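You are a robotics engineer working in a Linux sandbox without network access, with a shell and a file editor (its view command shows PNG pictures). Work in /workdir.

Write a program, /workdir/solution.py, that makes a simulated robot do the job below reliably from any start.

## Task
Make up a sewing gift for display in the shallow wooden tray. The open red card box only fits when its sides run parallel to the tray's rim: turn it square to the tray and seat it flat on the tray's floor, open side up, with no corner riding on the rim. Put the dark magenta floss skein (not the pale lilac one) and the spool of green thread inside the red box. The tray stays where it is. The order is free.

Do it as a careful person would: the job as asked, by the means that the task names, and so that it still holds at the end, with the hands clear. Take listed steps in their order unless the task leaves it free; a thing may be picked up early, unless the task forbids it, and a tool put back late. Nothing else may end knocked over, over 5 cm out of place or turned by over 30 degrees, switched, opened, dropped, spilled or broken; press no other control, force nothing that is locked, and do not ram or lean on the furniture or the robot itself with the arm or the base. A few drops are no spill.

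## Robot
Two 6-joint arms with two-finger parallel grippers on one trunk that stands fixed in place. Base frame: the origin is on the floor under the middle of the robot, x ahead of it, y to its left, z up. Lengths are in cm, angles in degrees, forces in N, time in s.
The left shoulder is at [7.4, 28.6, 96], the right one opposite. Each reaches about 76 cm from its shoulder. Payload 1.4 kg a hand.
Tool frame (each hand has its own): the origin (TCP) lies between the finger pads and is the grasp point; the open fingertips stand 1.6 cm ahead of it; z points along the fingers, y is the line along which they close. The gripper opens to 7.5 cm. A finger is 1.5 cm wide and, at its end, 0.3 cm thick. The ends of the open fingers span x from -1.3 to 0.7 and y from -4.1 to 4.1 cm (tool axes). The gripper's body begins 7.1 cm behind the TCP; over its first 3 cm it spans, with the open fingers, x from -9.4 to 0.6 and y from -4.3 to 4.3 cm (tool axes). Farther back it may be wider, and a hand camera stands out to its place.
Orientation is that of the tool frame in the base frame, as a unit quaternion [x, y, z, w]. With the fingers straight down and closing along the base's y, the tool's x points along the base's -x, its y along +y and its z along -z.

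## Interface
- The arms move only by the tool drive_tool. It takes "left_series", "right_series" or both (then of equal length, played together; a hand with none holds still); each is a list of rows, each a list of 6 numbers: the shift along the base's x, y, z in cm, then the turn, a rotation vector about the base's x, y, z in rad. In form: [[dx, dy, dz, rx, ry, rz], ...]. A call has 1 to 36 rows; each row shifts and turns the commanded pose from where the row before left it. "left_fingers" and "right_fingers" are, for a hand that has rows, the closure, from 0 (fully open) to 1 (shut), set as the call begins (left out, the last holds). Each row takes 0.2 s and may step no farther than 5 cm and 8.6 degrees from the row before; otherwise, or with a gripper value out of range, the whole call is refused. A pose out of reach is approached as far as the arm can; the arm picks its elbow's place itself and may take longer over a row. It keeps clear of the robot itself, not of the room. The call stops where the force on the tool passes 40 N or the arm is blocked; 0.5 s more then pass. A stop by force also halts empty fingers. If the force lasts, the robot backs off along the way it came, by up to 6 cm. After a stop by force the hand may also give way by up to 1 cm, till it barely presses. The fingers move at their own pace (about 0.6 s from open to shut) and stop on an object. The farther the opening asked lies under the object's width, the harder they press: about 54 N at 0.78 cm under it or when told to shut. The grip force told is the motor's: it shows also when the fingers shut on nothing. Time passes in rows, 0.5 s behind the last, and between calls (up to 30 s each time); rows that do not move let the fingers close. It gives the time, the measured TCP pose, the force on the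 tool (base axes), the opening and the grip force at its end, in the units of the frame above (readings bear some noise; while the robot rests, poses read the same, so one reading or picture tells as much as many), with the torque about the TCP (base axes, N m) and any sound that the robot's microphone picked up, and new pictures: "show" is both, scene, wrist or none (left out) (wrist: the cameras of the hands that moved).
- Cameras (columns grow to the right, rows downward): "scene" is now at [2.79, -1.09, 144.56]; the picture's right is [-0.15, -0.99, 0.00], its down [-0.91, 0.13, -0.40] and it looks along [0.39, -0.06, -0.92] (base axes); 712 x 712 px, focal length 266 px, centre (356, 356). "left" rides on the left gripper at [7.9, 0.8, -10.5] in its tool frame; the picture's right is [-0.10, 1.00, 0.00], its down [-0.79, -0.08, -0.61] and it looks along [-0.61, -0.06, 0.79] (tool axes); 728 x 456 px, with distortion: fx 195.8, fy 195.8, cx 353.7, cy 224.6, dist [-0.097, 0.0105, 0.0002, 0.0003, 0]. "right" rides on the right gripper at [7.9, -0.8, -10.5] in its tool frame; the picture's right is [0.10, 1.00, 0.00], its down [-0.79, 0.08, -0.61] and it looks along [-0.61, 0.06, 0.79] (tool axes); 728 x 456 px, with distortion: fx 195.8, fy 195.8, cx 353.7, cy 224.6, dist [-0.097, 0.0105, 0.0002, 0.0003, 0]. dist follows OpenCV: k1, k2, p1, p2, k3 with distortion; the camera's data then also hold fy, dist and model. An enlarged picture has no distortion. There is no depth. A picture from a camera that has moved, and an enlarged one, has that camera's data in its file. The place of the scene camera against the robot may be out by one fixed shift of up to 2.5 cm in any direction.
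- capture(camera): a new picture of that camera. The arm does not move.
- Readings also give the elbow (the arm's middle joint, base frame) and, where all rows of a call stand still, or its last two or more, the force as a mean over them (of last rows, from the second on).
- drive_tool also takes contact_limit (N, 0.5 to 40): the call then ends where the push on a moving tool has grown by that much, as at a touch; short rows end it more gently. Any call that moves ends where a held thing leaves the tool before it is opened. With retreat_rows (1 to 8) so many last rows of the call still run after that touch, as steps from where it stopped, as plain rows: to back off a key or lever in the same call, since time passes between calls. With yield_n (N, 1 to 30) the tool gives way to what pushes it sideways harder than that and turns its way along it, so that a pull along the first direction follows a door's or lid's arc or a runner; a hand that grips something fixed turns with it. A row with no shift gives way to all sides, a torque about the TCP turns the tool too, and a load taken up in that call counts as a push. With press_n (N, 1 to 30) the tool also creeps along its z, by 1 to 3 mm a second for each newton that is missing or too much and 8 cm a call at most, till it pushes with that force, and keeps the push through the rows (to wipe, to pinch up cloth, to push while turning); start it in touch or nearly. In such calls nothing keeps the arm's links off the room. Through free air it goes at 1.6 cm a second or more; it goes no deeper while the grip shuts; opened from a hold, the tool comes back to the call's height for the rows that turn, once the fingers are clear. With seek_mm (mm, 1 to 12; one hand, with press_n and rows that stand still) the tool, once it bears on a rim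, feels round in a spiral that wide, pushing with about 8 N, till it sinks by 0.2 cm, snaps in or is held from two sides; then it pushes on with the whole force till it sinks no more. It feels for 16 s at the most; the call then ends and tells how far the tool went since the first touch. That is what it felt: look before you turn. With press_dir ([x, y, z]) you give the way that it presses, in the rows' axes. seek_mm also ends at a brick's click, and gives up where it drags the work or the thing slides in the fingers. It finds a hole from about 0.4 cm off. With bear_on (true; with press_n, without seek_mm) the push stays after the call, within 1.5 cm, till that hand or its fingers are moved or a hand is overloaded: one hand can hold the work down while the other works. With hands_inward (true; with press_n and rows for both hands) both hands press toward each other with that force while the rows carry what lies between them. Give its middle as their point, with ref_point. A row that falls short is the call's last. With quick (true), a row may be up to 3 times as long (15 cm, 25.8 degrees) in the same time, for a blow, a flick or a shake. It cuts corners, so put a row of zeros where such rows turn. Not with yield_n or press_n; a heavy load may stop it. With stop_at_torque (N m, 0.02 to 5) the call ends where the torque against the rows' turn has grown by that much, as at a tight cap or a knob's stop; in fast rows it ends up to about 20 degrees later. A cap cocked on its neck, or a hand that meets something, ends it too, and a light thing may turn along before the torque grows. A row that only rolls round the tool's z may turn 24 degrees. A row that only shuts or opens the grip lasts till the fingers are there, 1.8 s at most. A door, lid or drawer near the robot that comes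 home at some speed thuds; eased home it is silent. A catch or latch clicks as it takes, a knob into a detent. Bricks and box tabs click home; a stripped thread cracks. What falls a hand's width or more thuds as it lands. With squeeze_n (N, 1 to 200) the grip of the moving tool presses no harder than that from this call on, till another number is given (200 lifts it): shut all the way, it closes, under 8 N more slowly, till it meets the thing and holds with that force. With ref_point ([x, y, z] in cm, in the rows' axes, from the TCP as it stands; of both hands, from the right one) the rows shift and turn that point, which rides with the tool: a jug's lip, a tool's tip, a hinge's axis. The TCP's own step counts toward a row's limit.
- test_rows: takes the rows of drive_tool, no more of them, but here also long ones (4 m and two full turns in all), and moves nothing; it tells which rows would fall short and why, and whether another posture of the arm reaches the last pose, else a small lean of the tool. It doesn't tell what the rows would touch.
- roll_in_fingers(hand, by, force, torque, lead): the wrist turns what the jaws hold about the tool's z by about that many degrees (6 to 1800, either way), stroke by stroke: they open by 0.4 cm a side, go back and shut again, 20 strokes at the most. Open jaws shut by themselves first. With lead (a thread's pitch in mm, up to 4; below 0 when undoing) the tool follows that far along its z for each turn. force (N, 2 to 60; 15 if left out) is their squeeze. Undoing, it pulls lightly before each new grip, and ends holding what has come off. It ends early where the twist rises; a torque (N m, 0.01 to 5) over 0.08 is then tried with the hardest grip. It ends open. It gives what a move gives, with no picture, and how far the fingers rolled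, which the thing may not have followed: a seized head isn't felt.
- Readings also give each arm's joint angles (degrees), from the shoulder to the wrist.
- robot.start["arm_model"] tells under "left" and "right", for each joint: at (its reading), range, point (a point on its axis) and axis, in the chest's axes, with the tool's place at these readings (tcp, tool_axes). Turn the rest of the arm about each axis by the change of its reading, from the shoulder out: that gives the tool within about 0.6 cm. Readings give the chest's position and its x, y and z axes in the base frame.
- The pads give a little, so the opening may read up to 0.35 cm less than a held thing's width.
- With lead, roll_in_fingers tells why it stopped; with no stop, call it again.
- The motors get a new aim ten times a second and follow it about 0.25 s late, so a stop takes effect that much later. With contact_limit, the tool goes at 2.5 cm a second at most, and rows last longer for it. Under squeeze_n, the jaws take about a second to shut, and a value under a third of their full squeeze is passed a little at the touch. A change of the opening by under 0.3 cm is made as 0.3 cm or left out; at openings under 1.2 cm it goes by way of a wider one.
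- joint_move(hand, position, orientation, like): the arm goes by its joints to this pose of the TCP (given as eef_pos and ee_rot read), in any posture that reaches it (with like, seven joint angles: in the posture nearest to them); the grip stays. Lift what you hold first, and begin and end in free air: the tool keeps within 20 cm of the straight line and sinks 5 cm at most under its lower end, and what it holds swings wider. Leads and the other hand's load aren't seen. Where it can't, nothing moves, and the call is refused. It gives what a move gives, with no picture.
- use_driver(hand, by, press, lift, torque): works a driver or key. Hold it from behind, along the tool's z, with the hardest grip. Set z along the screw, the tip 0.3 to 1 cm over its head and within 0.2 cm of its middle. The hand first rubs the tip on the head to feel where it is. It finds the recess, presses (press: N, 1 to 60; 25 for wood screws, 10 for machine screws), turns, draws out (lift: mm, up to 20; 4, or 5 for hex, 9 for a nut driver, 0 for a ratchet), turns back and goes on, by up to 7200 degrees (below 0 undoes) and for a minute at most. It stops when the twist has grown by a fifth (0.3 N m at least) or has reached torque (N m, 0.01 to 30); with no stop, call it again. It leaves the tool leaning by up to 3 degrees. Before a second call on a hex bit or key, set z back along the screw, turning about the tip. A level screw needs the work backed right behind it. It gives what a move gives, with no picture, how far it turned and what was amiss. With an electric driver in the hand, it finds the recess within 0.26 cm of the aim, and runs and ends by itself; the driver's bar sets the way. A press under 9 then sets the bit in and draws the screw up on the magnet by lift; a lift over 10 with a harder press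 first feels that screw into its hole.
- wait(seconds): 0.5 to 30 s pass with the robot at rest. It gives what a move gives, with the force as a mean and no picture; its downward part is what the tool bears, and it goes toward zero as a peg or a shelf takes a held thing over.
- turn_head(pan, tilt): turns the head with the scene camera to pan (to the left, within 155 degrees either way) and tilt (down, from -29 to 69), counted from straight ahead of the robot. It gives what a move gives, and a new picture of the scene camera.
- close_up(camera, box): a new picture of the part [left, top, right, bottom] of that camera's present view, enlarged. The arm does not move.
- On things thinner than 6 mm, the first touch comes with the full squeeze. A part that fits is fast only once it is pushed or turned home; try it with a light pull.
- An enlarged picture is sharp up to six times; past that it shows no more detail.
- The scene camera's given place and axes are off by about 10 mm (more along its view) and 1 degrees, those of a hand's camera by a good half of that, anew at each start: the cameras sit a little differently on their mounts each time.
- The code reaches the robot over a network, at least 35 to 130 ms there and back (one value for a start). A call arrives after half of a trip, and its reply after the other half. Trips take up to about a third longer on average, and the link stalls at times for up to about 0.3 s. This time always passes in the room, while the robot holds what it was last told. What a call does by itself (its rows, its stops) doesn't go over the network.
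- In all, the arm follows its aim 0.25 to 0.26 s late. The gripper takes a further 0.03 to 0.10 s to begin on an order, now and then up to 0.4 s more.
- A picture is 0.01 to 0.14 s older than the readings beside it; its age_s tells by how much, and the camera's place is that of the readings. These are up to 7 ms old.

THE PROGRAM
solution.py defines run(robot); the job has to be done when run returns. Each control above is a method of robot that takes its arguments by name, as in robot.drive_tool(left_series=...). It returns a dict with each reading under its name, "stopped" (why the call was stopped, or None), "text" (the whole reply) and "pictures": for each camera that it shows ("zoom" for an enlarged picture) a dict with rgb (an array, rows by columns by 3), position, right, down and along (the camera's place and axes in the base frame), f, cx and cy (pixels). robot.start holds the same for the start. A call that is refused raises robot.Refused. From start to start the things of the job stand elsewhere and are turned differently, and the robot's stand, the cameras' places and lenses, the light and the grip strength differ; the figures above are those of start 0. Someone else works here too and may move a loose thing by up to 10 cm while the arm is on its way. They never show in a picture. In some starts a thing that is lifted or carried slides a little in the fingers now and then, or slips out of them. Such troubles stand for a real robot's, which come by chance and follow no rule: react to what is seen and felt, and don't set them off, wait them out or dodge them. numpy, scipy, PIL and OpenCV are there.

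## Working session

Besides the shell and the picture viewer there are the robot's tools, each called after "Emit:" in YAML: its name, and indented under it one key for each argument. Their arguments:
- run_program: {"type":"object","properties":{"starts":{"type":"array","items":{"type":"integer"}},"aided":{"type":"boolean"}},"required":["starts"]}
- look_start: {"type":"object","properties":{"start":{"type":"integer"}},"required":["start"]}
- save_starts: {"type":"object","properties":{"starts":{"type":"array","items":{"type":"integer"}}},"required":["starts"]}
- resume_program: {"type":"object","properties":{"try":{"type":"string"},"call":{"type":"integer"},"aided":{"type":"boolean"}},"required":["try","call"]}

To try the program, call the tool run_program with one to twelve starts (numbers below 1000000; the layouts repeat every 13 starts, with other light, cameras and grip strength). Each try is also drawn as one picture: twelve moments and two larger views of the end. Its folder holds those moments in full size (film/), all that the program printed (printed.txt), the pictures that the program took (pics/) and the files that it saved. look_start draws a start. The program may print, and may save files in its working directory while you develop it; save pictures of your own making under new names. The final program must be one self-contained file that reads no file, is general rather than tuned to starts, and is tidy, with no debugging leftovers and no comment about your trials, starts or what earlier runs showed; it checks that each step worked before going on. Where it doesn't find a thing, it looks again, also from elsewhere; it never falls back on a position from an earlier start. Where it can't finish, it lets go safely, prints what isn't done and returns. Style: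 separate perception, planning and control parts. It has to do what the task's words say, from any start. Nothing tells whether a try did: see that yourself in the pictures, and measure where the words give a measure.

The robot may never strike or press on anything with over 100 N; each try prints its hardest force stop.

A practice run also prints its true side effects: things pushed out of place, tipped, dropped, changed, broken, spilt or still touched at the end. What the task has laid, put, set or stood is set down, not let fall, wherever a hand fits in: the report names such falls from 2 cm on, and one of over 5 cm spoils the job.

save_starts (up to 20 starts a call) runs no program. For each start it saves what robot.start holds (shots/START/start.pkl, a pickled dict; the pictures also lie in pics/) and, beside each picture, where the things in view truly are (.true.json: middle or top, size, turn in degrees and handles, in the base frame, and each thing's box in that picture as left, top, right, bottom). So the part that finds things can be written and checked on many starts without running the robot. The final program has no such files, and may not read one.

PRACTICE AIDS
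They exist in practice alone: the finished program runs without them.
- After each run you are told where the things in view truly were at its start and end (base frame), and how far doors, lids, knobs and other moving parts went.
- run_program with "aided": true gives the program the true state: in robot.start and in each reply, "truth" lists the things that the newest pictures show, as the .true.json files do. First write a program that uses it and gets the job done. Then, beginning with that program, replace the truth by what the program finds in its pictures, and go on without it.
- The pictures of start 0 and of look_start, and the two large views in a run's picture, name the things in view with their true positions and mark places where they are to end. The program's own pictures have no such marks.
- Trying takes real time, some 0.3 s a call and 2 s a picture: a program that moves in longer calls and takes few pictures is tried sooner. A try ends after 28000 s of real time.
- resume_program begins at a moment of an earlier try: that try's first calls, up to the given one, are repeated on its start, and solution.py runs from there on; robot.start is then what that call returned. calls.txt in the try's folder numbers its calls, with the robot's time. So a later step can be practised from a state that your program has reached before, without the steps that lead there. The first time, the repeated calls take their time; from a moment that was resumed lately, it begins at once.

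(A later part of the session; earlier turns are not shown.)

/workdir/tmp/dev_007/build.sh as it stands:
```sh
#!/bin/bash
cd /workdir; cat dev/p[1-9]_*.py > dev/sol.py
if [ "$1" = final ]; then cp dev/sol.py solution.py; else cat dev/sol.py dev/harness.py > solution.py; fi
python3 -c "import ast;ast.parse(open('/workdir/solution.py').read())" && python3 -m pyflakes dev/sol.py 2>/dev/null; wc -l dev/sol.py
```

Emit:
run_program:
  starts: [87,90,93,94,95,96,97,98]
  aided: true

```text
start 87: the program ran to its end; ended at 353 s after 206 calls; force stops 0; side effects: floss tray was pushed out of place; picture: runs/018_start87/film.png
truly, at the start (base frame, cm): red gift box middle [53.5, -33.2, 77.7], turned -159.0 degrees; floss tray top [51.5, 3.3, 76.3], turned -150.0 degrees; magenta floss skein middle [65.7, 29.7, 76.7], turned 69.0 degrees; red gift box top [53.5, -33.2, 76.1], turned -159.0 degrees; thread spool middle [54.7, -14.0, 78.1], turned 36.0 degrees; floss tray middle [51.5, 3.3, 77.1], turned -150.0 degrees
truly, at the end (base frame, cm): red gift box middle [44.8, 0.6, 78.1], turned 175.0 degrees; floss tray top [46.1, 0.9, 76.3], turned 175.0 degrees; magenta floss skein middle [44.9, 0.3, 76.7], turned -9.0 degrees; red gift box top [44.8, 0.6, 76.5], turned 175.0 degrees; thread spool middle [40.4, 3.3, 78.7], turned 31.0 degrees
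truly, parts that move: cut bead organiser lid turns from 0 (shut) to 180 (open) degrees: 180 at the start, 180 to 180 on the way, 180 at the end; seed bead organiser lid turns from 0 (shut) to 180 (open) degrees: 180 at the start, 180 to 180 on the way, 180 at the end; light box power button slides from 0 (shut) to 2 (open) mm: -0 at the start, -0 to -0 on the way, -0 at the end; small hoop thumbscrew turns from 0 (shut) to 1440 (open) degrees: 0 at the start, 0 to 0 on the way, 0 at the end; lint roller drum turns from 0 (shut) to 360 (open) degrees: -0 at the start, -0 to -0 on the way, -0 at the end
inject {'name': np.str_('skein'), 'part': 0.656693085392445}
Trouble with the skein: the left hand was stopped: the held thing left the tool. Looking again.
Trouble with the skein: the box does not show where it was. Looking again.
Done: the box is seated in the tray, with the skein and the spool in it.

start 90: the program ran to its end; ended at 265 s after 159 calls; force stops 0; side effects: none; picture: runs/018_start90/film.png
truly, at the start (base frame, cm): red gift box middle [52.4, -26.6, 77.7], turned -106.0 degrees; floss tray top [53.1, -0.9, 76.3], turned 86.0 degrees; magenta floss skein middle [50.2, 28.3, 76.7], turned 130.0 degrees; red gift box top [52.4, -26.6, 76.1], turned -106.0 degrees; thread spool middle [40.5, -16.1, 78.1], turned 149.0 degrees; floss tray middle [53.1, -0.9, 77.1], turned 86.0 degrees
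truly, at the end (base frame, cm): red gift box middle [53.2, -0.4, 78.1], turned -97.0 degrees; floss tray top [53.1, -0.9, 76.3], turned 86.0 degrees; magenta floss skein middle [52.8, -1.5, 76.7], turned 85.0 degrees; red gift box top [53.2, -0.4, 76.5], turned -97.0 degrees; thread spool middle [50.0, -5.0, 78.7], turned 144.0 degrees; order card middle [39.5, -77.5, 76.0], turned -93.0 degrees
truly, parts that move: seed bead organiser lid turns from 0 (shut) to 180 (open) degrees: 180 at the start, 180 to 180 on the way, 180 at the end; lint roller drum turns from 0 (shut) to 360 (open) degrees: -0 at the start, -0 to -0 on the way, -0 at the end; cut bead organiser lid turns from 0 (shut) to 180 (open) degrees: 180 at the start, 180 to 180 on the way, 180 at the end; spray bottle trigger turns from 0 (shut) to 20 (open) degrees: -0 at the start, -0 to -0 on the way, -0 at the end; light box power button slides from 0 (shut) to 2 (open) mm: -0 at the start, -0 to -0 on the way, -0 at the end
inject {'name': np.str_('skein'), 'part': 0.7204651880129272}
Trouble with the skein: the left hand was stopped: the held thing left the tool. Looking again.
Done: the box is seated in the tray, with the skein and the spool in it.

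start 93: the program ran to its end; ended at 300 s after 178 calls; force stops 0; side effects: magenta floss skein was let fall 5 cm into its place; picture: runs/018_start93/film.png
truly, at the start (base frame, cm): red gift box middle [42.1, -22.3, 77.7], turned 30.0 degrees; floss tray top [53.5, 4.0, 76.3], turned -90.0 degrees; magenta floss skein middle [44.7, 36.0, 76.7], turned 45.0 degrees; red gift box top [42.1, -22.3, 76.1], turned 30.0 degrees; thread spool middle [40.2, 5.3, 78.1], turned 19.0 degrees; floss tray middle [53.5, 4.0, 77.1], turned -90.0 degrees; order card middle [39.5, -77.5, 76.0], turned -93.0 degrees
truly, at the end (base frame, cm): red gift box middle [53.6, 4.1, 78.1], turned 88.0 degrees; magenta floss skein middle [54.5, 4.0, 77.2], turned -7.0 degrees; red gift box top [53.6, 4.1, 76.5], turned 88.0 degrees; thread spool middle [49.2, 4.2, 78.7], turned 13.0 degrees; order card middle [39.5, -77.5, 76.0], turned -93.0 degrees
truly, parts that move: seed bead organiser lid turns from 0 (shut) to 180 (open) degrees: 180 at the start, 180 to 180 on the way, 180 at the end; lint roller drum turns from 0 (shut) to 360 (open) degrees: -0 at the start, -0 to -0 on the way, -0 at the end; cut bead organiser lid turns from 0 (shut) to 180 (open) degrees: 180 at the start, 180 to 180 on the way, 180 at the end; spray bottle trigger turns from 0 (shut) to 20 (open) degrees: -0 at the start, -0 to -0 on the way, -0 at the end; light box power button slides from 0 (shut) to 2 (open) mm: -0 at the start, -0 to -0 on the way, -0 at the end
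inject {'name': np.str_('skein'), 'part': 0.7746042055056237}
Trouble with the skein: the left hand was stopped: the held thing left the tool. Looking again.
Trouble with the spool: the spool does not show where it was. Looking again.
Done: the box is seated in the tray, with the skein and the spool in it.

start 94: the program ran to its end; ended at 290 s after 172 calls; force stops 0; side effects: none; picture: runs/018_start94/film.png
truly, at the start (base frame, cm): red gift box middle [48.7, -31.4, 77.7], turned 99.0 degrees; floss tray top [58.5, -1.0, 76.3], turned -90.0 degrees; magenta floss skein middle [57.9, 26.4, 76.7], turned -160.0 degrees; red gift box top [48.7, -31.4, 76.1], turned 99.0 degrees; thread spool middle [50.7, -16.5, 78.1], turned 141.0 degrees; floss tray middle [58.5, -1.0, 77.1], turned -90.0 degrees
truly, at the end (base frame, cm): red gift box middle [57.4, -1.9, 78.1], turned 89.0 degrees; floss tray top [57.8, -2.2, 76.3], turned -92.0 degrees; magenta floss skein middle [57.9, -2.2, 77.2], turned -83.0 degrees; red gift box top [57.4, -1.9, 76.5], turned 89.0 degrees; thread spool middle [53.2, -1.6, 78.7], turned 135.0 degrees
truly, parts that move: cut bead organiser lid turns from 0 (shut) to 180 (open) degrees: 180 at the start, 180 to 180 on the way, 180 at the end; seed bead organiser lid turns from 0 (shut) to 180 (open) degrees: 180 at the start, 180 to 180 on the way, 180 at the end; light box power button slides from 0 (shut) to 2 (open) mm: -0 at the start, -0 to -0 on the way, -0 at the end; lint roller drum turns from 0 (shut) to 360 (open) degrees: -0 at the start, -0 to -0 on the way, -0 at the end
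inject {'name': np.str_('skein'), 'part': 0.662125527624876}
Trouble with the skein: the left hand was stopped: the held thing left the tool. Looking again.
Done: the box is seated in the tray, with the skein and the spool in it.

start 95: the program ran to its end; ended at 325 s after 183 calls; force stops 0; side effects: none; picture: runs/018_start95/film.png
truly, at the start (base frame, cm): red gift box middle [47.6, -22.4, 77.7], turned 40.0 degrees; floss tray top [55.8, 3.6, 76.3], turned 1.0 degrees; magenta floss skein middle [47.7, 29.4, 76.7], turned -112.0 degrees; red gift box top [47.6, -22.4, 76.1], turned 40.0 degrees; thread spool middle [40.7, 6.0, 78.1], turned -21.0 degrees; floss tray middle [55.8, 3.6, 77.1], turned 1.0 degrees; order card middle [44.5, -72.5, 76.0], turned -93.0 degrees
truly, at the end (base frame, cm): red gift box middle [60.4, 5.7, 79.9], turned -148.0 degrees; floss tray top [56.1, 5.5, 76.3], turned 9.0 degrees; magenta floss skein middle [54.7, 11.0, 78.4], turned -96.0 degrees; red gift box top [60.4, 5.7, 78.3], turned -148.0 degrees; thread spool middle [40.7, 6.0, 78.1], turned -21.0 degrees; order card middle [44.5, -72.5, 76.0], turned -93.0 degrees
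truly, parts that move: seed bead organiser lid turns from 0 (shut) to 180 (open) degrees: 180 at the start, 180 to 180 on the way, 180 at the end; cut bead organiser lid turns from 0 (shut) to 180 (open) degrees: 180 at the start, 180 to 180 on the way, 180 at the end; spray bottle trigger turns from 0 (shut) to 20 (open) degrees: -0 at the start, -0 to -0 on the way, -0 at the end
inject {'name': np.str_('skein'), 'part': 0.6774911989041845}
Trouble with the box: the box does not show where it was. Looking again.
Trouble with the skein: the left hand was stopped: the held thing left the tool. Looking again.
Trouble with the skein: the box does not show where it was. Looking again.
Not done: the red box or the wooden tray was not found.

start 96: the program ran to its end; ended at 270 s after 155 calls; force stops 0; side effects: floss tray was pushed out of place; picture: runs/018_start96/film.png
truly, at the start (base frame, cm): red gift box middle [47.0, -30.6, 77.7], turned 23.0 degrees; floss tray top [52.8, 4.2, 76.3], turned -92.0 degrees; magenta floss skein middle [54.0, 36.7, 76.7], turned 58.0 degrees; red gift box top [47.0, -30.6, 76.1], turned 23.0 degrees; thread spool middle [36.3, -17.2, 78.1], turned 79.0 degrees; floss tray middle [52.8, 4.2, 77.1], turned -92.0 degrees; order card middle [39.5, -77.5, 76.0], turned -93.0 degrees
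truly, at the end (base frame, cm): red gift box middle [51.0, 4.5, 79.9], turned 72.0 degrees; floss tray top [48.3, 0.9, 76.3], turned -122.0 degrees; magenta floss skein middle [54.7, 10.7, 82.1], turned -23.0 degrees; red gift box top [51.0, 4.5, 78.3], turned 72.0 degrees; thread spool middle [36.3, -17.2, 78.1], turned 79.0 degrees; order card middle [39.5, -77.5, 76.0], turned -93.0 degrees
truly, parts that move: seed bead organiser lid turns from 0 (shut) to 180 (open) degrees: 180 at the start, 180 to 180 on the way, 180 at the end; lint roller drum turns from 0 (shut) to 360 (open) degrees: -0 at the start, -0 to -0 on the way, -0 at the end; cut bead organiser lid turns from 0 (shut) to 180 (open) degrees: 180 at the start, 180 to 180 on the way, 180 at the end; spray bottle trigger turns from 0 (shut) to 20 (open) degrees: -0 at the start, -0 to -0 on the way, -0 at the end; light box power button slides from 0 (shut) to 2 (open) mm: -0 at the start, -0 to -0 on the way, -0 at the end; small hoop thumbscrew turns from 0 (shut) to 1440 (open) degrees: 0 at the start, 0 to 0 on the way, 0 at the end
inject {'name': np.str_('skein'), 'part': 0.7146750370527103}
Trouble with the skein: the left hand was stopped: the held thing left the tool. Looking again.
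Trouble with the skein: the box does not show where it was. Looking again.
Not done: the red box or the wooden tray was not found.

start 97: the program ran to its end; ended at 285 s after 174 calls; force stops 0; side effects: magenta floss skein was let fall 5 cm into its place; picture: runs/018_start97/film.png
truly, at the start (base frame, cm): red gift box middle [50.6, -24.5, 77.7], turned -74.0 degrees; floss tray top [43.4, 10.5, 76.3], turned -35.0 degrees; magenta floss skein middle [55.5, 37.2, 76.7], turned -4.0 degrees; red gift box top [50.6, -24.5, 76.1], turned -74.0 degrees; thread spool middle [43.3, -5.5, 78.1], turned 4.0 degrees; floss tray middle [43.4, 10.5, 77.1], turned -35.0 degrees; order card middle [39.5, -77.5, 76.0], turned -93.0 degrees
truly, at the end (base frame, cm): red gift box middle [44.2, 9.9, 78.1], turned -35.0 degrees; floss tray top [43.4, 10.5, 76.3], turned -35.0 degrees; magenta floss skein middle [44.9, 9.8, 77.2], turned -29.0 degrees; red gift box top [44.2, 9.9, 76.5], turned -35.0 degrees; thread spool middle [39.9, 10.8, 78.7], turned 0.0 degrees; order card middle [39.5, -77.5, 76.0], turned -93.0 degrees; floss tray middle [43.4, 10.5, 77.1], turned -35.0 degrees
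truly, parts that move: seed bead organiser lid turns from 0 (shut) to 180 (open) degrees: 180 at the start, 180 to 180 on the way, 180 at the end; lint roller drum turns from 0 (shut) to 360 (open) degrees: -0 at the start, -0 to -0 on the way, -0 at the end; cut bead organiser lid turns from 0 (shut) to 180 (open) degrees: 180 at the start, 180 to 180 on the way, 180 at the end; spray bottle trigger turns from 0 (shut) to 20 (open) degrees: -0 at the start, -0 to -0 on the way, -0 at the end; small hoop thumbscrew turns from 0 (shut) to 1440 (open) degrees: 0 at the start, 0 to 0 on the way, 0 at the end; light box power button slides from 0 (shut) to 2 (open) mm: -0 at the start, -0 to -0 on the way, -0 at the end
inject {'name': np.str_('skein'), 'part': 0.786113864329633}
Trouble with the skein: the skein is no longer where it was. Looking again.
Trouble with the skein: the left hand was stopped: the held thing left the tool. Looking again.
Done: the box is seated in the tray, with the skein and the spool in it.

start 98: the program ran to its end; ended at 277 s after 170 calls; force stops 0; side effects: none; picture: runs/018_start98/film.png
truly, at the start (base frame, cm): red gift box middle [44.9, -33.3, 77.7], turned -31.0 degrees; floss tray top [53.5, -1.0, 76.3], turned -90.0 degrees; magenta floss skein middle [49.7, 28.7, 76.7], turned 170.0 degrees; red gift box top [44.9, -33.3, 76.1], turned -31.0 degrees; thread spool middle [37.4, -7.2, 78.1], turned -128.0 degrees; floss tray middle [53.5, -1.0, 77.1], turned -90.0 degrees
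truly, at the end (base frame, cm): red gift box middle [53.3, -0.6, 78.1], turned -90.0 degrees; floss tray top [53.5, -1.0, 76.3], turned -90.0 degrees; magenta floss skein middle [53.6, -1.3, 76.7], turned 88.0 degrees; red gift box top [53.3, -0.6, 76.5], turned -90.0 degrees; thread spool middle [50.4, -4.4, 78.7], turned -129.0 degrees
truly, parts that move: seed bead organiser lid turns from 0 (shut) to 180 (open) degrees: 180 at the start, 180 to 180 on the way, 180 at the end; lint roller drum turns from 0 (shut) to 360 (open) degrees: -0 at the start, -0 to -0 on the way, -0 at the end; cut bead organiser lid turns from 0 (shut) to 180 (open) degrees: 180 at the start, 180 to 180 on the way, 180 at the end; light box power button slides from 0 (shut) to 2 (open) mm: -0 at the start, -0 to -0 on the way, -0 at the end; small hoop thumbscrew turns from 0 (shut) to 1440 (open) degrees: 0 at the start, 0 to 0 on the way, 0 at the end
inject {'name': np.str_('skein'), 'part': 0.6885288249653592}
Trouble with the skein: the left hand was stopped: the held thing left the tool. Looking again.
Done: the box is seated in the tray, with the skein and the spool in it.
```

```bash
cd /workdir && ls dev runs | head -150 && cat dev/build.sh && wc -l dev/p*.py
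```

```text
dev:
audit.py
build.sh
data.py
ed.py
force.py
harness.py
inject.py
kin0.py
margins.py
mkset.py
mont.py
p1_base.py
p2_fit.py
p3_find.py
p4_arm.py
p5_plan.py
p6_control.py
replay.py
seatlog.py
show.py
sol.py
summ.py
t1.py
t10.py
t11.py
t12.py
t13.py
t14.py
t15.py
t16.py
t2.py
t20.py
t21.py
t22.py
t23.py
t24.py
t25.py
t26.py
t27.py
t28.py
t29.py
t3.py
t30.py
t31.py
t32.py
t4.py
t5.py
t6.py
t7.py
t8.py
t9.py
tr.py
viz.py

runs:
002_start0
003_start13
003_start14
003_start15
003_start16
003_start17
003_start18
003_start19
004_start13
004_start14
004_start15
004_start16
004_start17
004_start19
005_start15
006_start0
007_start1
007_start2
007_start3
007_start4
007_start5
007_start6
007_start7
007_start9
008_start1
008_start10
008_start11
008_start12
008_start2
008_start4
008_start5
008_start6
008_start8
008_start9
009_start20
009_start21
009_start22
009_start23
009_start24
009_start25
009_start26
009_start27
009_start28
009_start29
009_start30
009_start31
010_start28
010_start29
010_start30
010_start31
010_start32
010_start33
010_start34
010_start35
010_start36
010_start37
010_start38
010_start39
011_start40
011_start41
011_start42
011_start43
011_start44
011_start45
011_start46
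011_start47
011_start48
011_start49
011_start50
011_start51
012_start52
012_start53
012_start54
012_start55
012_start56
012_start57
012_start58
012_start59
012_start60
012_start61
012_start62
012_start63
013_start64
013_start65
013_start66
013_start67
013_start68
013_start69
013_start70
013_start71
013_start72
014_start66
014_start73
014_start74
#!/bin/bash
cd /workdir; cat dev/p[1-9]_*.py > dev/sol.py
if [ "$1" = final ]; then cp dev/sol.py solution.py; elif [ "$1" = inject ]; then cat dev/sol.py dev/harness.py dev/inject.py > solution.py; else cat dev/sol.py dev/harness.py > solution.py; fi
python3 -c "import ast;ast.parse(open('/workdir/solution.py').read())" && python3 -m pyflakes dev/sol.py 2>/dev/null; wc -l dev/sol.py
  158 dev/p1_base.py
  341 dev/p2_fit.py
  423 dev/p3_find.py
   94 dev/p4_arm.py
  168 dev/p5_plan.py
  457 dev/p6_control.py
 1641 total
```

```bash
cd /workdir && cat dev/p1_base.py dev/p2_fit.py
```

```text
"""Make up a sewing gift: seat the red card box in the wooden tray, then lay the
magenta skein and stand the spool of green thread in it.

Lengths are in cm and angles in degrees; a pose is a 4 x 4 matrix. The file has
four parts: geometry, perception, planning and control.
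"""
from collections import Counter
from contextlib import suppress
from copy import copy
from dataclasses import dataclass, field
from functools import cached_property
from itertools import product

import cv2
import numpy as np
from scipy import ndimage
from scipy.optimize import least_squares
from scipy.spatial import cKDTree
from scipy.spatial.transform import Rotation

# The things. Each has its origin in the middle of its foot, x along its length.
BOX = np.array([15.0, 13.0, 3.5])
BOX_WALL = 0.15
TRAY = np.array([19.0, 15.0, 2.2])
TRAY_WALL, TRAY_FLOOR = 0.8, 0.3
RIM_WIDTH, RIM_HEIGHT, RIM_CREASE = 0.53, 2.1, 0.45  # as the rounded rim looks
SPOOL_HEIGHT, SPOOL_RADIUS, FLANGE = 4.3, 1.42, 0.2
THREAD_RADIUS, THREAD_END = 1.23, 0.65
SKEIN_LENGTH, SKEIN_WIDTH, SKEIN_HEIGHT = 16.3, 1.3, 0.9
SKEIN_TAIL = 2.2  # how far its loose tail hangs down if it rolls over in the fingers
SKEIN_LABEL = (-3.7, -2.9, -2.1)  # places along x that lie on its white label
SKEIN_GRIPS = (-5, -4, -3, -2, -1, 0, 4, 5)  # and places that are clear of its loose tail

MAGENTA_DEPTH = 1.5  # the least ratio of red and blue to green in the dark skein

# The part of the bench that is searched: x from, to and y from, to.
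WORK_AREA = np.array([[28.0, 76.0], [-56.0, 56.0]])

# The gripper, in its tool frame.
FULL_OPENING = 7.5
FINGER_END = np.array([0.05, 0.0, 1.42])    # middle of the edge that ends a finger
FINGER_CORNER = np.array([0.65, 0.17, 0.85])  # as the hand camera sees it; y counts from the pad
HAND_CAMERA = np.array([8.5, 0.0, -11.2])
FRICTION = np.array([0.15, 0.7, 0.25, 0.12, 0.28, 0.15])  # how far each joint trails its command
TRUNK_FRONT = 24.0  # the hand camera stays ahead of this x while the hand is low

# How the things are handled.
OPENINGS = {"box": (3.6, 1.3), "skein": (3.8, 2.6), "spool": (6.0, 4.2)}  # to take a thing, and to leave it
LEAST_WIDTH = {"box": -1.0, "skein": 0.08, "spool": 1.0}  # the opening while a thing is held
SQUEEZE = {"box": 200, "skein": 25, "spool": 25}  # N
HEADROOM = {"box": 2.6, "skein": 0.9, "spool": 1.4}  # under a carried thing; a wide one dips as the wrist bends
GUARD = 20.0      # N of push that end a move near the things
BOX_BITE = 2.0    # how deep the fingers reach down the box's wall
SPOOL_BITE = 1.2  # how far above the spool's foot they end
SKEIN_BITE = 1.0  # how far under a skein that is propped up they end
SKEIN_SNUG = 1.3  # the opening at which they feel for the bench a second time
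VANTAGE = 21.0    # how far above a thing the hand gets an overview of it
HOVER = 6.0       # how far above a grip the hand stops to look
TIPPING = 9.0     # the box's slant as it enters the tray
DIAGONAL = 39.8   # the skein's angle to the box's length
HEAD_TILT = 55.0
GOES = 5          # how often the robot sets about one thing
STILL = [0.0] * 6

TASKS = {"box": "the red box is not seated in the tray",
         "skein": "the magenta skein is not in the box",
         "spool": "the spool of green thread is not in the box"}


class Trouble(Exception):
    """A step did not go as planned."""


# ----------------------------------------------------------------------------
# Geometry
# ----------------------------------------------------------------------------

def shift(x=0.0, y=0.0, z=0.0):
    pose = np.eye(4)
    pose[:3, 3] = x, y, z
    return pose


def turn(x=0.0, y=0.0, z=0.0):
    """The pose turned by the rotation vector (x, y, z)."""
    pose = np.eye(4)
    pose[:3, :3] = Rotation.from_rotvec([x, y, z], degrees=True).as_matrix()
    return pose


def nudge(step):
    """The pose for a shift (first three numbers) and a turn (last three)."""
    return shift(*step[:3]) @ turn(*step[3:])


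def step_of(pose):
    return np.r_[pose[:3, 3], Rotation.from_matrix(pose[:3, :3]).as_rotvec(degrees=True)]


def raised(pose, height):
    return shift(z=height) @ pose


def inverse(pose):
    return np.linalg.inv(pose)


def carry(pose, points):
    return np.asarray(points, float) @ pose[:3, :3].T + pose[:3, 3]


def unit(vectors):
    return vectors / np.maximum(np.linalg.norm(vectors, axis=-1, keepdims=True), 1e-9)


def heading(pose):
    return np.degrees(np.arctan2(pose[1, 0], pose[0, 0]))


def lean(pose):
    return np.degrees(np.arccos(np.clip(pose[2, 2], -1, 1)))


def wrap(angle, period=360.0):
    return (angle + period / 2) % period - period / 2


def level(pose, height):
    """The pose stood upright at this height."""
    return shift(pose[0, 3], pose[1, 3], height) @ turn(z=heading(pose))


def is_lying(pose):
    return abs(pose[2, 2]) < 0.7


def corners(size):
    """The eight corners of a block that stands on its origin."""
    return np.array(list(product((-0.5, 0.5), (-0.5, 0.5), (0.0, 1.0)))) * size


def ring(size, height):
    """Points round a rectangle at a height."""
    loop = np.array([[-1, -1], [1, -1], [1, 1], [-1, 1], [-1, -1]]) * size[:2] / 2
    points = np.concatenate([np.linspace(a, b, 24) for a, b in zip(loop, loop[1:])])
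    return np.column_stack([points, np.full(len(points), height)])


# Points on each thing, for keeping clear of it.
SURFACES = {
    "tray": ring(TRAY - TRAY_WALL, TRAY[2]),
    "box": np.vstack([ring(BOX, BOX[2] * part) for part in (0.4, 0.7, 1.0)]),
    "skein": np.vstack([ring(np.array([SKEIN_LENGTH, SKEIN_WIDTH]), SKEIN_HEIGHT * part) for part in (0.4, 0.9)]),
    "spool": np.array([[SPOOL_RADIUS * np.cos(angle), SPOOL_RADIUS * np.sin(angle), height]
                       for angle in np.radians(range(0, 360, 20)) for height in np.linspace(0, SPOOL_HEIGHT, 5)]),
}


# ----------------------------------------------------------------------------
# Perception: pictures
# ----------------------------------------------------------------------------

class View:
    """A picture with its lens and the camera's pose, both as the robot told it and as it is best known."""

    def __init__(self, picture):
        self.rgb = np.asarray(picture["rgb"], np.float32)
        self.focal = np.array([picture["f"], picture.get("fy", picture["f"])], float)
        self.centre = np.array([picture["cx"], picture["cy"]], float) - 0.5
        self.dist = np.asarray(picture.get("dist", np.zeros(5)), float)
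        self.size = np.array(self.rgb.shape[1::-1])
        axes = np.column_stack([picture[axis] for axis in ("right", "down", "along")])
        self.told = shift(*picture["position"])
        self.told[:3, :3] = Rotation.from_matrix(axes).as_matrix()
        self.pose = self.told

    def project(self, points):
        """Pixels of points given in the camera's frame."""
        depth = np.maximum(points[..., 2], 0.3)
        x, y = points[..., 0] / depth, points[..., 1] / depth
        k1, k2, p1, p2, k3 = self.dist
        r2 = x * x + y * y
        gain = 1 + r2 * (k1 + r2 * (k2 + r2 * k3))
        bent = np.stack([x * gain + 2 * p1 * x * y + p2 * (r2 + 2 * x * x),
                         y * gain + p1 * (r2 + 2 * y * y) + 2 * p2 * x * y], -1)
        return bent * self.focal + self.centre

    def pixels(self, points):
        """Pixels of points given in the world."""
        return self.project(carry(inverse(self.pose), points))

    def rays(self, pixels):
        """Directions of pixels in the camera's frame, with a depth of one."""
        flat = ((np.asarray(pixels, float) - self.centre) / self.focal).reshape(-1, 1, 2)
        stop = (cv2.TERM_CRITERIA_COUNT, 30, 0)
        flat = cv2.undistortPointsIter(flat, np.eye(3), self.dist, None, None, stop)[:, 0]
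        return np.column_stack([flat, np.ones(len(flat))])

    def on_plane(self, pixels, height):
        """Where the pixels' rays meet the level plane at this height."""
        rays = self.rays(pixels) @ self.pose[:3, :3].T
        reach = (height - self.pose[2, 3]) / np.minimum(rays[:, 2], -1e-3)
        return self.pose[:3, 3] + rays * reach[:, None]

    def shows(self, pixels, margin=2):
        return np.all((pixels >= margin) & (pixels < self.size - 1 - margin), axis=-1)

    @cached_property
    def smooth(self):
        return cv2.GaussianBlur(self.rgb, (0, 0), 0.7)

    @cached_property
    def colours(self):
        """Masks of the colours that tell the things apart."""
        r, g, b = np.moveaxis(self.smooth + 4, -1, 0)
        most, least = np.maximum(np.maximum(r, g), b), np.minimum(np.minimum(r, g), b)
        masks = {
            "red": (r > 1.55 * g) & (b > 0.9 * g) & (r > 1.35 * b),
            "magenta": (r > 1.25 * g) & (b > 1.45 * g) & (b > 0.85 * r) & (b > 60),
            "green": (g > 1.25 * r) & (g > 1.2 * b),
            "grey": (most < 1.25 * least) & (most > 70),
            "black": (most < 1.3 * least + 4) & (most < 105),
            "wood": (r > 0.95 * g) & (g > 1.1 * b) & (r < 1.7 * g),
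        }
        return {name: mask.astype(np.float32) for name, mask in masks.items()}


def sample(image, pixels):
    """The image's values at pixels of any shape."""
    rows = pixels.reshape(len(pixels), -1, 2).astype(np.float32)
    values = cv2.remap(image, rows[..., 0], rows[..., 1], cv2.INTER_LINEAR,
                       borderMode=cv2.BORDER_REPLICATE)
    return values.reshape(pixels.shape[:-1] + image.shape[2:])


# ----------------------------------------------------------------------------
# Perception: outlines of the things, as seen from an eye in the thing's frame
# ----------------------------------------------------------------------------

@dataclass
class Outline:
    """Short pieces of edge: their middles, half spans and ways out of the thing."""
    points: np.ndarray
    spans: np.ndarray
    outward: np.ndarray
    colour: np.ndarray

    def __getitem__(self, chosen):
        return Outline(*(part[chosen] for part in vars(self).values()))

    def moved(self, pose):
        axes = pose[:3, :3].T
        return Outline(carry(pose, self.points), self.spans @ axes, self.outward @ axes, self.colour)

    @staticmethod
    def join(outlines):
        return Outline(*(np.concatenate(parts) for parts in zip(*(vars(o).values() for o in outlines))))

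    @staticmethod
    def along(path, outward, colour):
        """The pieces between the successive points of a path."""
        points = (path[1:] + path[:-1]) / 2
        return Outline(points, (path[1:] - path[:-1]) / 2,
                       np.broadcast_to(outward, points.shape), np.full(len(points), colour))

    @staticmethod
    def straight(start, end, outward, colour, piece, trim=0.25):
        start, end = np.array(start, float), np.array(end, float)
        length, way = np.linalg.norm(end - start), unit(end - start)
        path = np.linspace(start + trim * way, end - trim * way, max(3, round(length / piece)) + 1)
        return Outline.along(path, outward, colour)


def hidden(points, eye, blocks):
    """Which points lie behind one of the blocks, each given by two corners."""
    rays = eye - points
    rays = np.where(np.abs(rays) < 1e-6, 1e-6, rays)
    result = np.zeros(len(points), bool)
    for low, high in blocks:
        a, b = (np.array(low) - points) / rays, (np.array(high) - points) / rays
        enter, leave = np.minimum(a, b).max(1), np.maximum(a, b).min(1)
        result |= (leave > np.maximum(enter, 0)) & (enter < 1)
    return result


def walls(size, thickness, inset=0.0):
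    """The four walls of an open box as blocks, each given by two corners."""
    blocks = []
    for k, side in product((0, 1), (-1, 1)):
        ends = np.array([-size / 2 + inset, size / 2 - inset])
        ends[:, k] = side * (size[k] / 2 - thickness + inset), side * (size[k] / 2 - inset)
        ends[:, 2] = 0, size[2] - inset
        blocks.append((ends.min(0), ends.max(0)))
    return blocks


def behind(outline_of, pose, blocks):
    """The outline less what the blocks hide; `pose` is the thing's pose among the blocks."""
    def visible(eye):
        outline = outline_of(eye)
        return outline[~hidden(carry(pose, outline.points), carry(pose, eye), blocks)]
    return visible


def box_outline(eye):
    """The box's silhouette, and both sides of the lit top of each wall turned to the eye.

    The outer side, the lip, shows in most light; the inner one, the brink, only against shade.
    """
    middle, axes, edges = np.array([0, 0, BOX[2] / 2]), np.eye(3), []
    for k, a, b in product(range(3), (-1, 1), (-1, 1)):
        first, second = a * axes[(k + 1) % 3], b * axes[(k + 2) % 3]
        out = first + second
        point, half = middle + out * BOX / 2, axes[k] * BOX / 2
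        seen = [(eye - point) @ face > 0 for face in (first, second)]
        if seen[0] != seen[1]:
            edges.append(Outline.straight(point - half, point + half, out, "red", 0.7))
        elif all(seen) and out[2] > 0 and (eye - point) @ (out * [1, 1, 0]) > 3:
            for line, colour in ((point, "lip"), (point - BOX_WALL * out * [1, 1, 0], "brink")):
                edges.append(Outline.straight(line - half, line + half, -axes[2], colour, 0.7))
    return Outline.join(edges)


def tray_outline(eye):
    """The two top edges of each bar of the rim, and the foot of each face turned to the eye."""
    up, edges = np.array([0.0, 0.0, 1.0]), []
    for k, side in product((0, 1), (-1, 1)):
        out = side * np.eye(3)[k]
        half = np.eye(3)[1 - k] * (TRAY[1 - k] / 2 - TRAY_WALL)
        for face, place, low in ((out, out * TRAY / 2, 0.05), (-out, out * (TRAY / 2 - RIM_WIDTH), RIM_CREASE)):
            foot, brow = place + up * low, place + up * RIM_HEIGHT
            facing = unit(eye - brow) @ face
            edges.append(Outline.straight(brow - half, brow + half, face - up * (facing > 0), "wood", 1.2))
            if facing > 0.15:
                edges.append(Outline.straight(foot - half, foot + half, face, "wood", 1.2))
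    outline = Outline.join(edges)
    return outline[~hidden(outline.points, eye, walls(TRAY * [1, 1, 0] + up * RIM_HEIGHT, RIM_WIDTH, 0.1))]


def spool_outline(eye):
    """The border of the thread, and the back of the flange that is turned to the eye."""
    toward = unit(np.array([eye[0], eye[1], 0.0]))
    across, up = np.array([-toward[1], toward[0], 0.0]), np.array([0.0, 0.0, 1.0])
    away = max(np.hypot(eye[0], eye[1]), SPOOL_RADIUS + 0.01)
    near, far = (SPOOL_HEIGHT, 0.0) if eye[2] > SPOOL_HEIGHT / 2 else (0.0, SPOOL_HEIGHT)
    inward, cosine, edges = np.sign(far - near), THREAD_RADIUS / away, []
    for side in (-1, 1):
        normal = toward * cosine + side * across * np.sqrt(1 - cosine ** 2)
        line = normal * THREAD_RADIUS
        edges.append(Outline.straight(line + up * (near + inward * 1.9), line + up * (far - inward * 0.7),
                                      normal, "green", 0.3, trim=0))
    for radius, height, first, last, way, colour in (
            (SPOOL_RADIUS, near, 100, 260, -inward, "grey"),
            (SPOOL_RADIUS, near + inward * FLANGE, -42, 42, -inward, "green"),
            (THREAD_RADIUS, far - inward * THREAD_END, -65, 65, inward, "green")):
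        angles = np.radians(np.linspace(first, last, 11))[:, None]
        ring = np.cos(angles) * toward + np.sin(angles) * across
        edges.append(Outline.along(ring * radius + up * height, way * up, colour))
    return Outline.join(edges)


# ----------------------------------------------------------------------------
# Perception: fitting an outline to a picture
# ----------------------------------------------------------------------------

# The colours which show that something else stands before an edge.
COVERS = {"wood": ["black", "red", "magenta"], **dict.fromkeys(["red", "lip", "brink"], ["black", "green"])}


@dataclass
class Fit:
    """A pose, how many pieces of outline the picture bears out, and their share of those in sight."""
    pose: np.ndarray
    matched: int
    share: float

    def good(self, matched, share=0.6):
        return self.matched >= matched and self.share >= share


def lay_out(view, outline, pose):
    """The pieces that fall into the picture, with their pixels and outward normals there."""
    points = carry(pose, outline.points)
    pixels = view.project(points)
    spans = view.project(carry(pose, outline.points + outline.spans)) - pixels
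    normals = unit(spans[:, ::-1] * [1, -1])
    outward = view.project(carry(pose, outline.points + 0.05 * outline.outward)) - pixels
    normals *= np.where(np.sum(normals * outward, 1) < 0, -1, 1)[:, None]
    keep = view.shows(pixels, 4) & (points[:, 2] > 1)
    return outline[keep], pixels[keep], spans[keep], normals[keep]


def edge_strengths(view, outline, pixels, spans, normals, offsets):
    """How much each offset across each piece looks like its edge, and where something covers it."""
    across = pixels[:, None] + offsets[None, :, None] * normals[:, None]
    grid = across[:, :, None] + np.linspace(-0.9, 0.9, 7)[:, None] * spans[:, None, None]
    profile = sample(view.smooth, grid).mean(2) + 25
    slope = np.gradient(profile, offsets, axis=1) / ndimage.gaussian_filter1d(profile, 10, axis=1)
    grey = slope.mean(2, keepdims=True)
    strength = np.linalg.norm(grey + 3 * (slope - grey), axis=2)
    inside, outside = across - 2.5 * normals[:, None], across + 2.5 * normals[:, None]
    covered, masks = np.zeros(strength.shape, bool), view.colours
    for colour in np.unique(outline.colour):
        rows = outline.colour == colour
        if colour == "lip":
            gate = sample(masks["red"], outside[rows]) * (grey[rows, :, 0] < 0)
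        elif colour == "brink":
            gate = sample(masks["red"], inside[rows]) * (grey[rows, :, 0] > 0)
        elif colour == "wood":
            gate = sample(masks["wood"], inside[rows])
        else:
            gate = sample(masks[colour], inside[rows]) * (1 - sample(masks[colour], outside[rows]))
        strength[rows] *= gate > 0.3
        for cover in COVERS.get(colour, ()):
            covered[rows] |= sample(masks[cover], inside[rows]) + sample(masks[cover], outside[rows]) > 0.5
    covered |= ~view.shows(across)
    return np.where(covered, 0, strength), covered


def match_edges(view, outline, pixels, spans, normals, search):
    """For each piece the offset of its likeliest edge, a weight, and whether it ought to show."""
    offsets = np.arange(-search - 1, search + 1.01, 0.5)
    strength, covered = edge_strengths(view, outline, pixels, spans, normals, offsets)
    before, middle, after = strength[:, :-2], strength[:, 1:-1], strength[:, 2:]
    peak = (middle >= before) & (middle > after) & (before > 0) & (after > 0)
    score = peak * middle * np.exp(-0.5 * (offsets[1:-1] / search) ** 2)
    rows, best = np.arange(len(score)), score.argmax(1)
    a, b, c = before[rows, best], middle[rows, best], after[rows, best]
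    offset = offsets[1:-1][best] + 0.25 * np.clip((a - c) / np.minimum(a - 2 * b + c, -1e-6), -1, 1)
    weight = np.clip((score[rows, best] - 0.02) / 0.08, 0, 1)
    return offset, weight, ~covered[:, len(offsets) // 2] & (outline.colour != "brink")


def slopes(function):
    """The change of a function of a pose step, per cm and per degree."""
    base = function(np.zeros(6))
    return np.column_stack([(function(0.01 * step) - base) / 0.01 for step in np.eye(6)])


def likeliest_pose(view, outline_of, guess, doubt):
    """Of many poses scattered round the guess, the one with the most edge under its outline.

    This settles which is which among faint edges that run side by side.
    """
    pose = inverse(view.pose) @ guess
    laid = lay_out(view, outline_of(inverse(pose)[:3, 3]), pose)
    outline, pixels, _, normals = laid
    if len(pixels) < 6:
        return guess
    slope = slopes(lambda step: np.sum(view.project(carry(pose @ nudge(step), outline.points)) * normals, 1))
    reach = np.clip(3 * np.linalg.norm(slope * doubt, axis=1).max(), 4, 60)
    offsets = np.arange(-reach, reach, 0.5)
    strength = edge_strengths(view, *laid, offsets)[0]
    strength = np.pad(np.sqrt(np.maximum(strength, 0.015)), ((0, 0), (1, 1)))
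    dice, steps = np.random.default_rng(0), np.zeros((1, 6))
    for scatter, slack in ((1.0, 5), (0.4, 5), (0.25, 3), (0.15, 3), (0.08, 1), (0.04, 1)):
        steps = np.vstack([steps, dice.choice(steps, 6000) + scatter * dice.normal(size=(6000, 6))])
        places = np.clip(np.round(2 * ((steps * doubt) @ slope.T + reach)).astype(int) + 1, 0, len(offsets) + 1)
        score = ndimage.maximum_filter1d(strength, slack, axis=1)[np.arange(len(pixels)), places].sum(1)
        steps = steps[np.argsort(0.15 * np.sum(steps ** 2, 1) - score)[:round(250 * scatter)]]
    return guess @ nudge(steps[0] * doubt)


def fit_outline(view, outline_of, guess, doubt, search=None):
    """Move a thing from its guessed pose in the world till its outline lies on the picture's edges.

    `doubt` is how far off the guess may be along and about the thing's own axes, and
    `search` how many pixels to each side plain edges are first looked for; without
    it, the fit begins at the likeliest pose.
    """
    start = guess if search else likeliest_pose(view, outline_of, guess, np.asarray(doubt))
    pose, guess, search = inverse(view.pose) @ start, inverse(view.pose) @ guess, search or 2.5
    stiffness = np.diag(1 / np.square(doubt))
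    for reach in [*np.geomspace(search, 2.5, 2 + round(np.log2(search))), 2]:
        laid = lay_out(view, outline_of(inverse(pose)[:3, 3]), pose)
        outline, pixels, _, normals = laid
        if len(pixels) < 6:
            return Fit(view.pose @ guess, 0, 0.0)
        offset, weight, plain = match_edges(view, *laid, reach)
        edge = pixels + offset[:, None] * normals

        def miss(step):
            return np.sum((view.project(carry(pose @ nudge(step), outline.points)) - edge) * normals, 1)

        slope = slopes(miss)
        for width in np.geomspace(reach, max(0.6, reach / 5), 4):
            error = miss(np.zeros(6))
            pull = slope.T * (weight / (1 + (error / width) ** 2) ** 2 / max(1.0, reach / 3) ** 2)
            drift = step_of(inverse(guess) @ pose)
            pose = pose @ nudge(np.linalg.solve(pull @ slope + stiffness, -pull @ error - stiffness @ drift))
    allowed = max(1.0, 0.07 * view.focal[0] / np.linalg.norm(pose[:3, 3]))
    good = (np.abs(miss(np.zeros(6))) < allowed) & (weight > 0.1)
    return Fit(view.pose @ pose, int(good.sum()), float(good.sum() / max((plain | good).sum(), 1)))


def best_fit(fits):
    return max(fits, key=lambda fit: fit.matched * fit.share, default=Fit(np.eye(4), 0, 0.0))
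```

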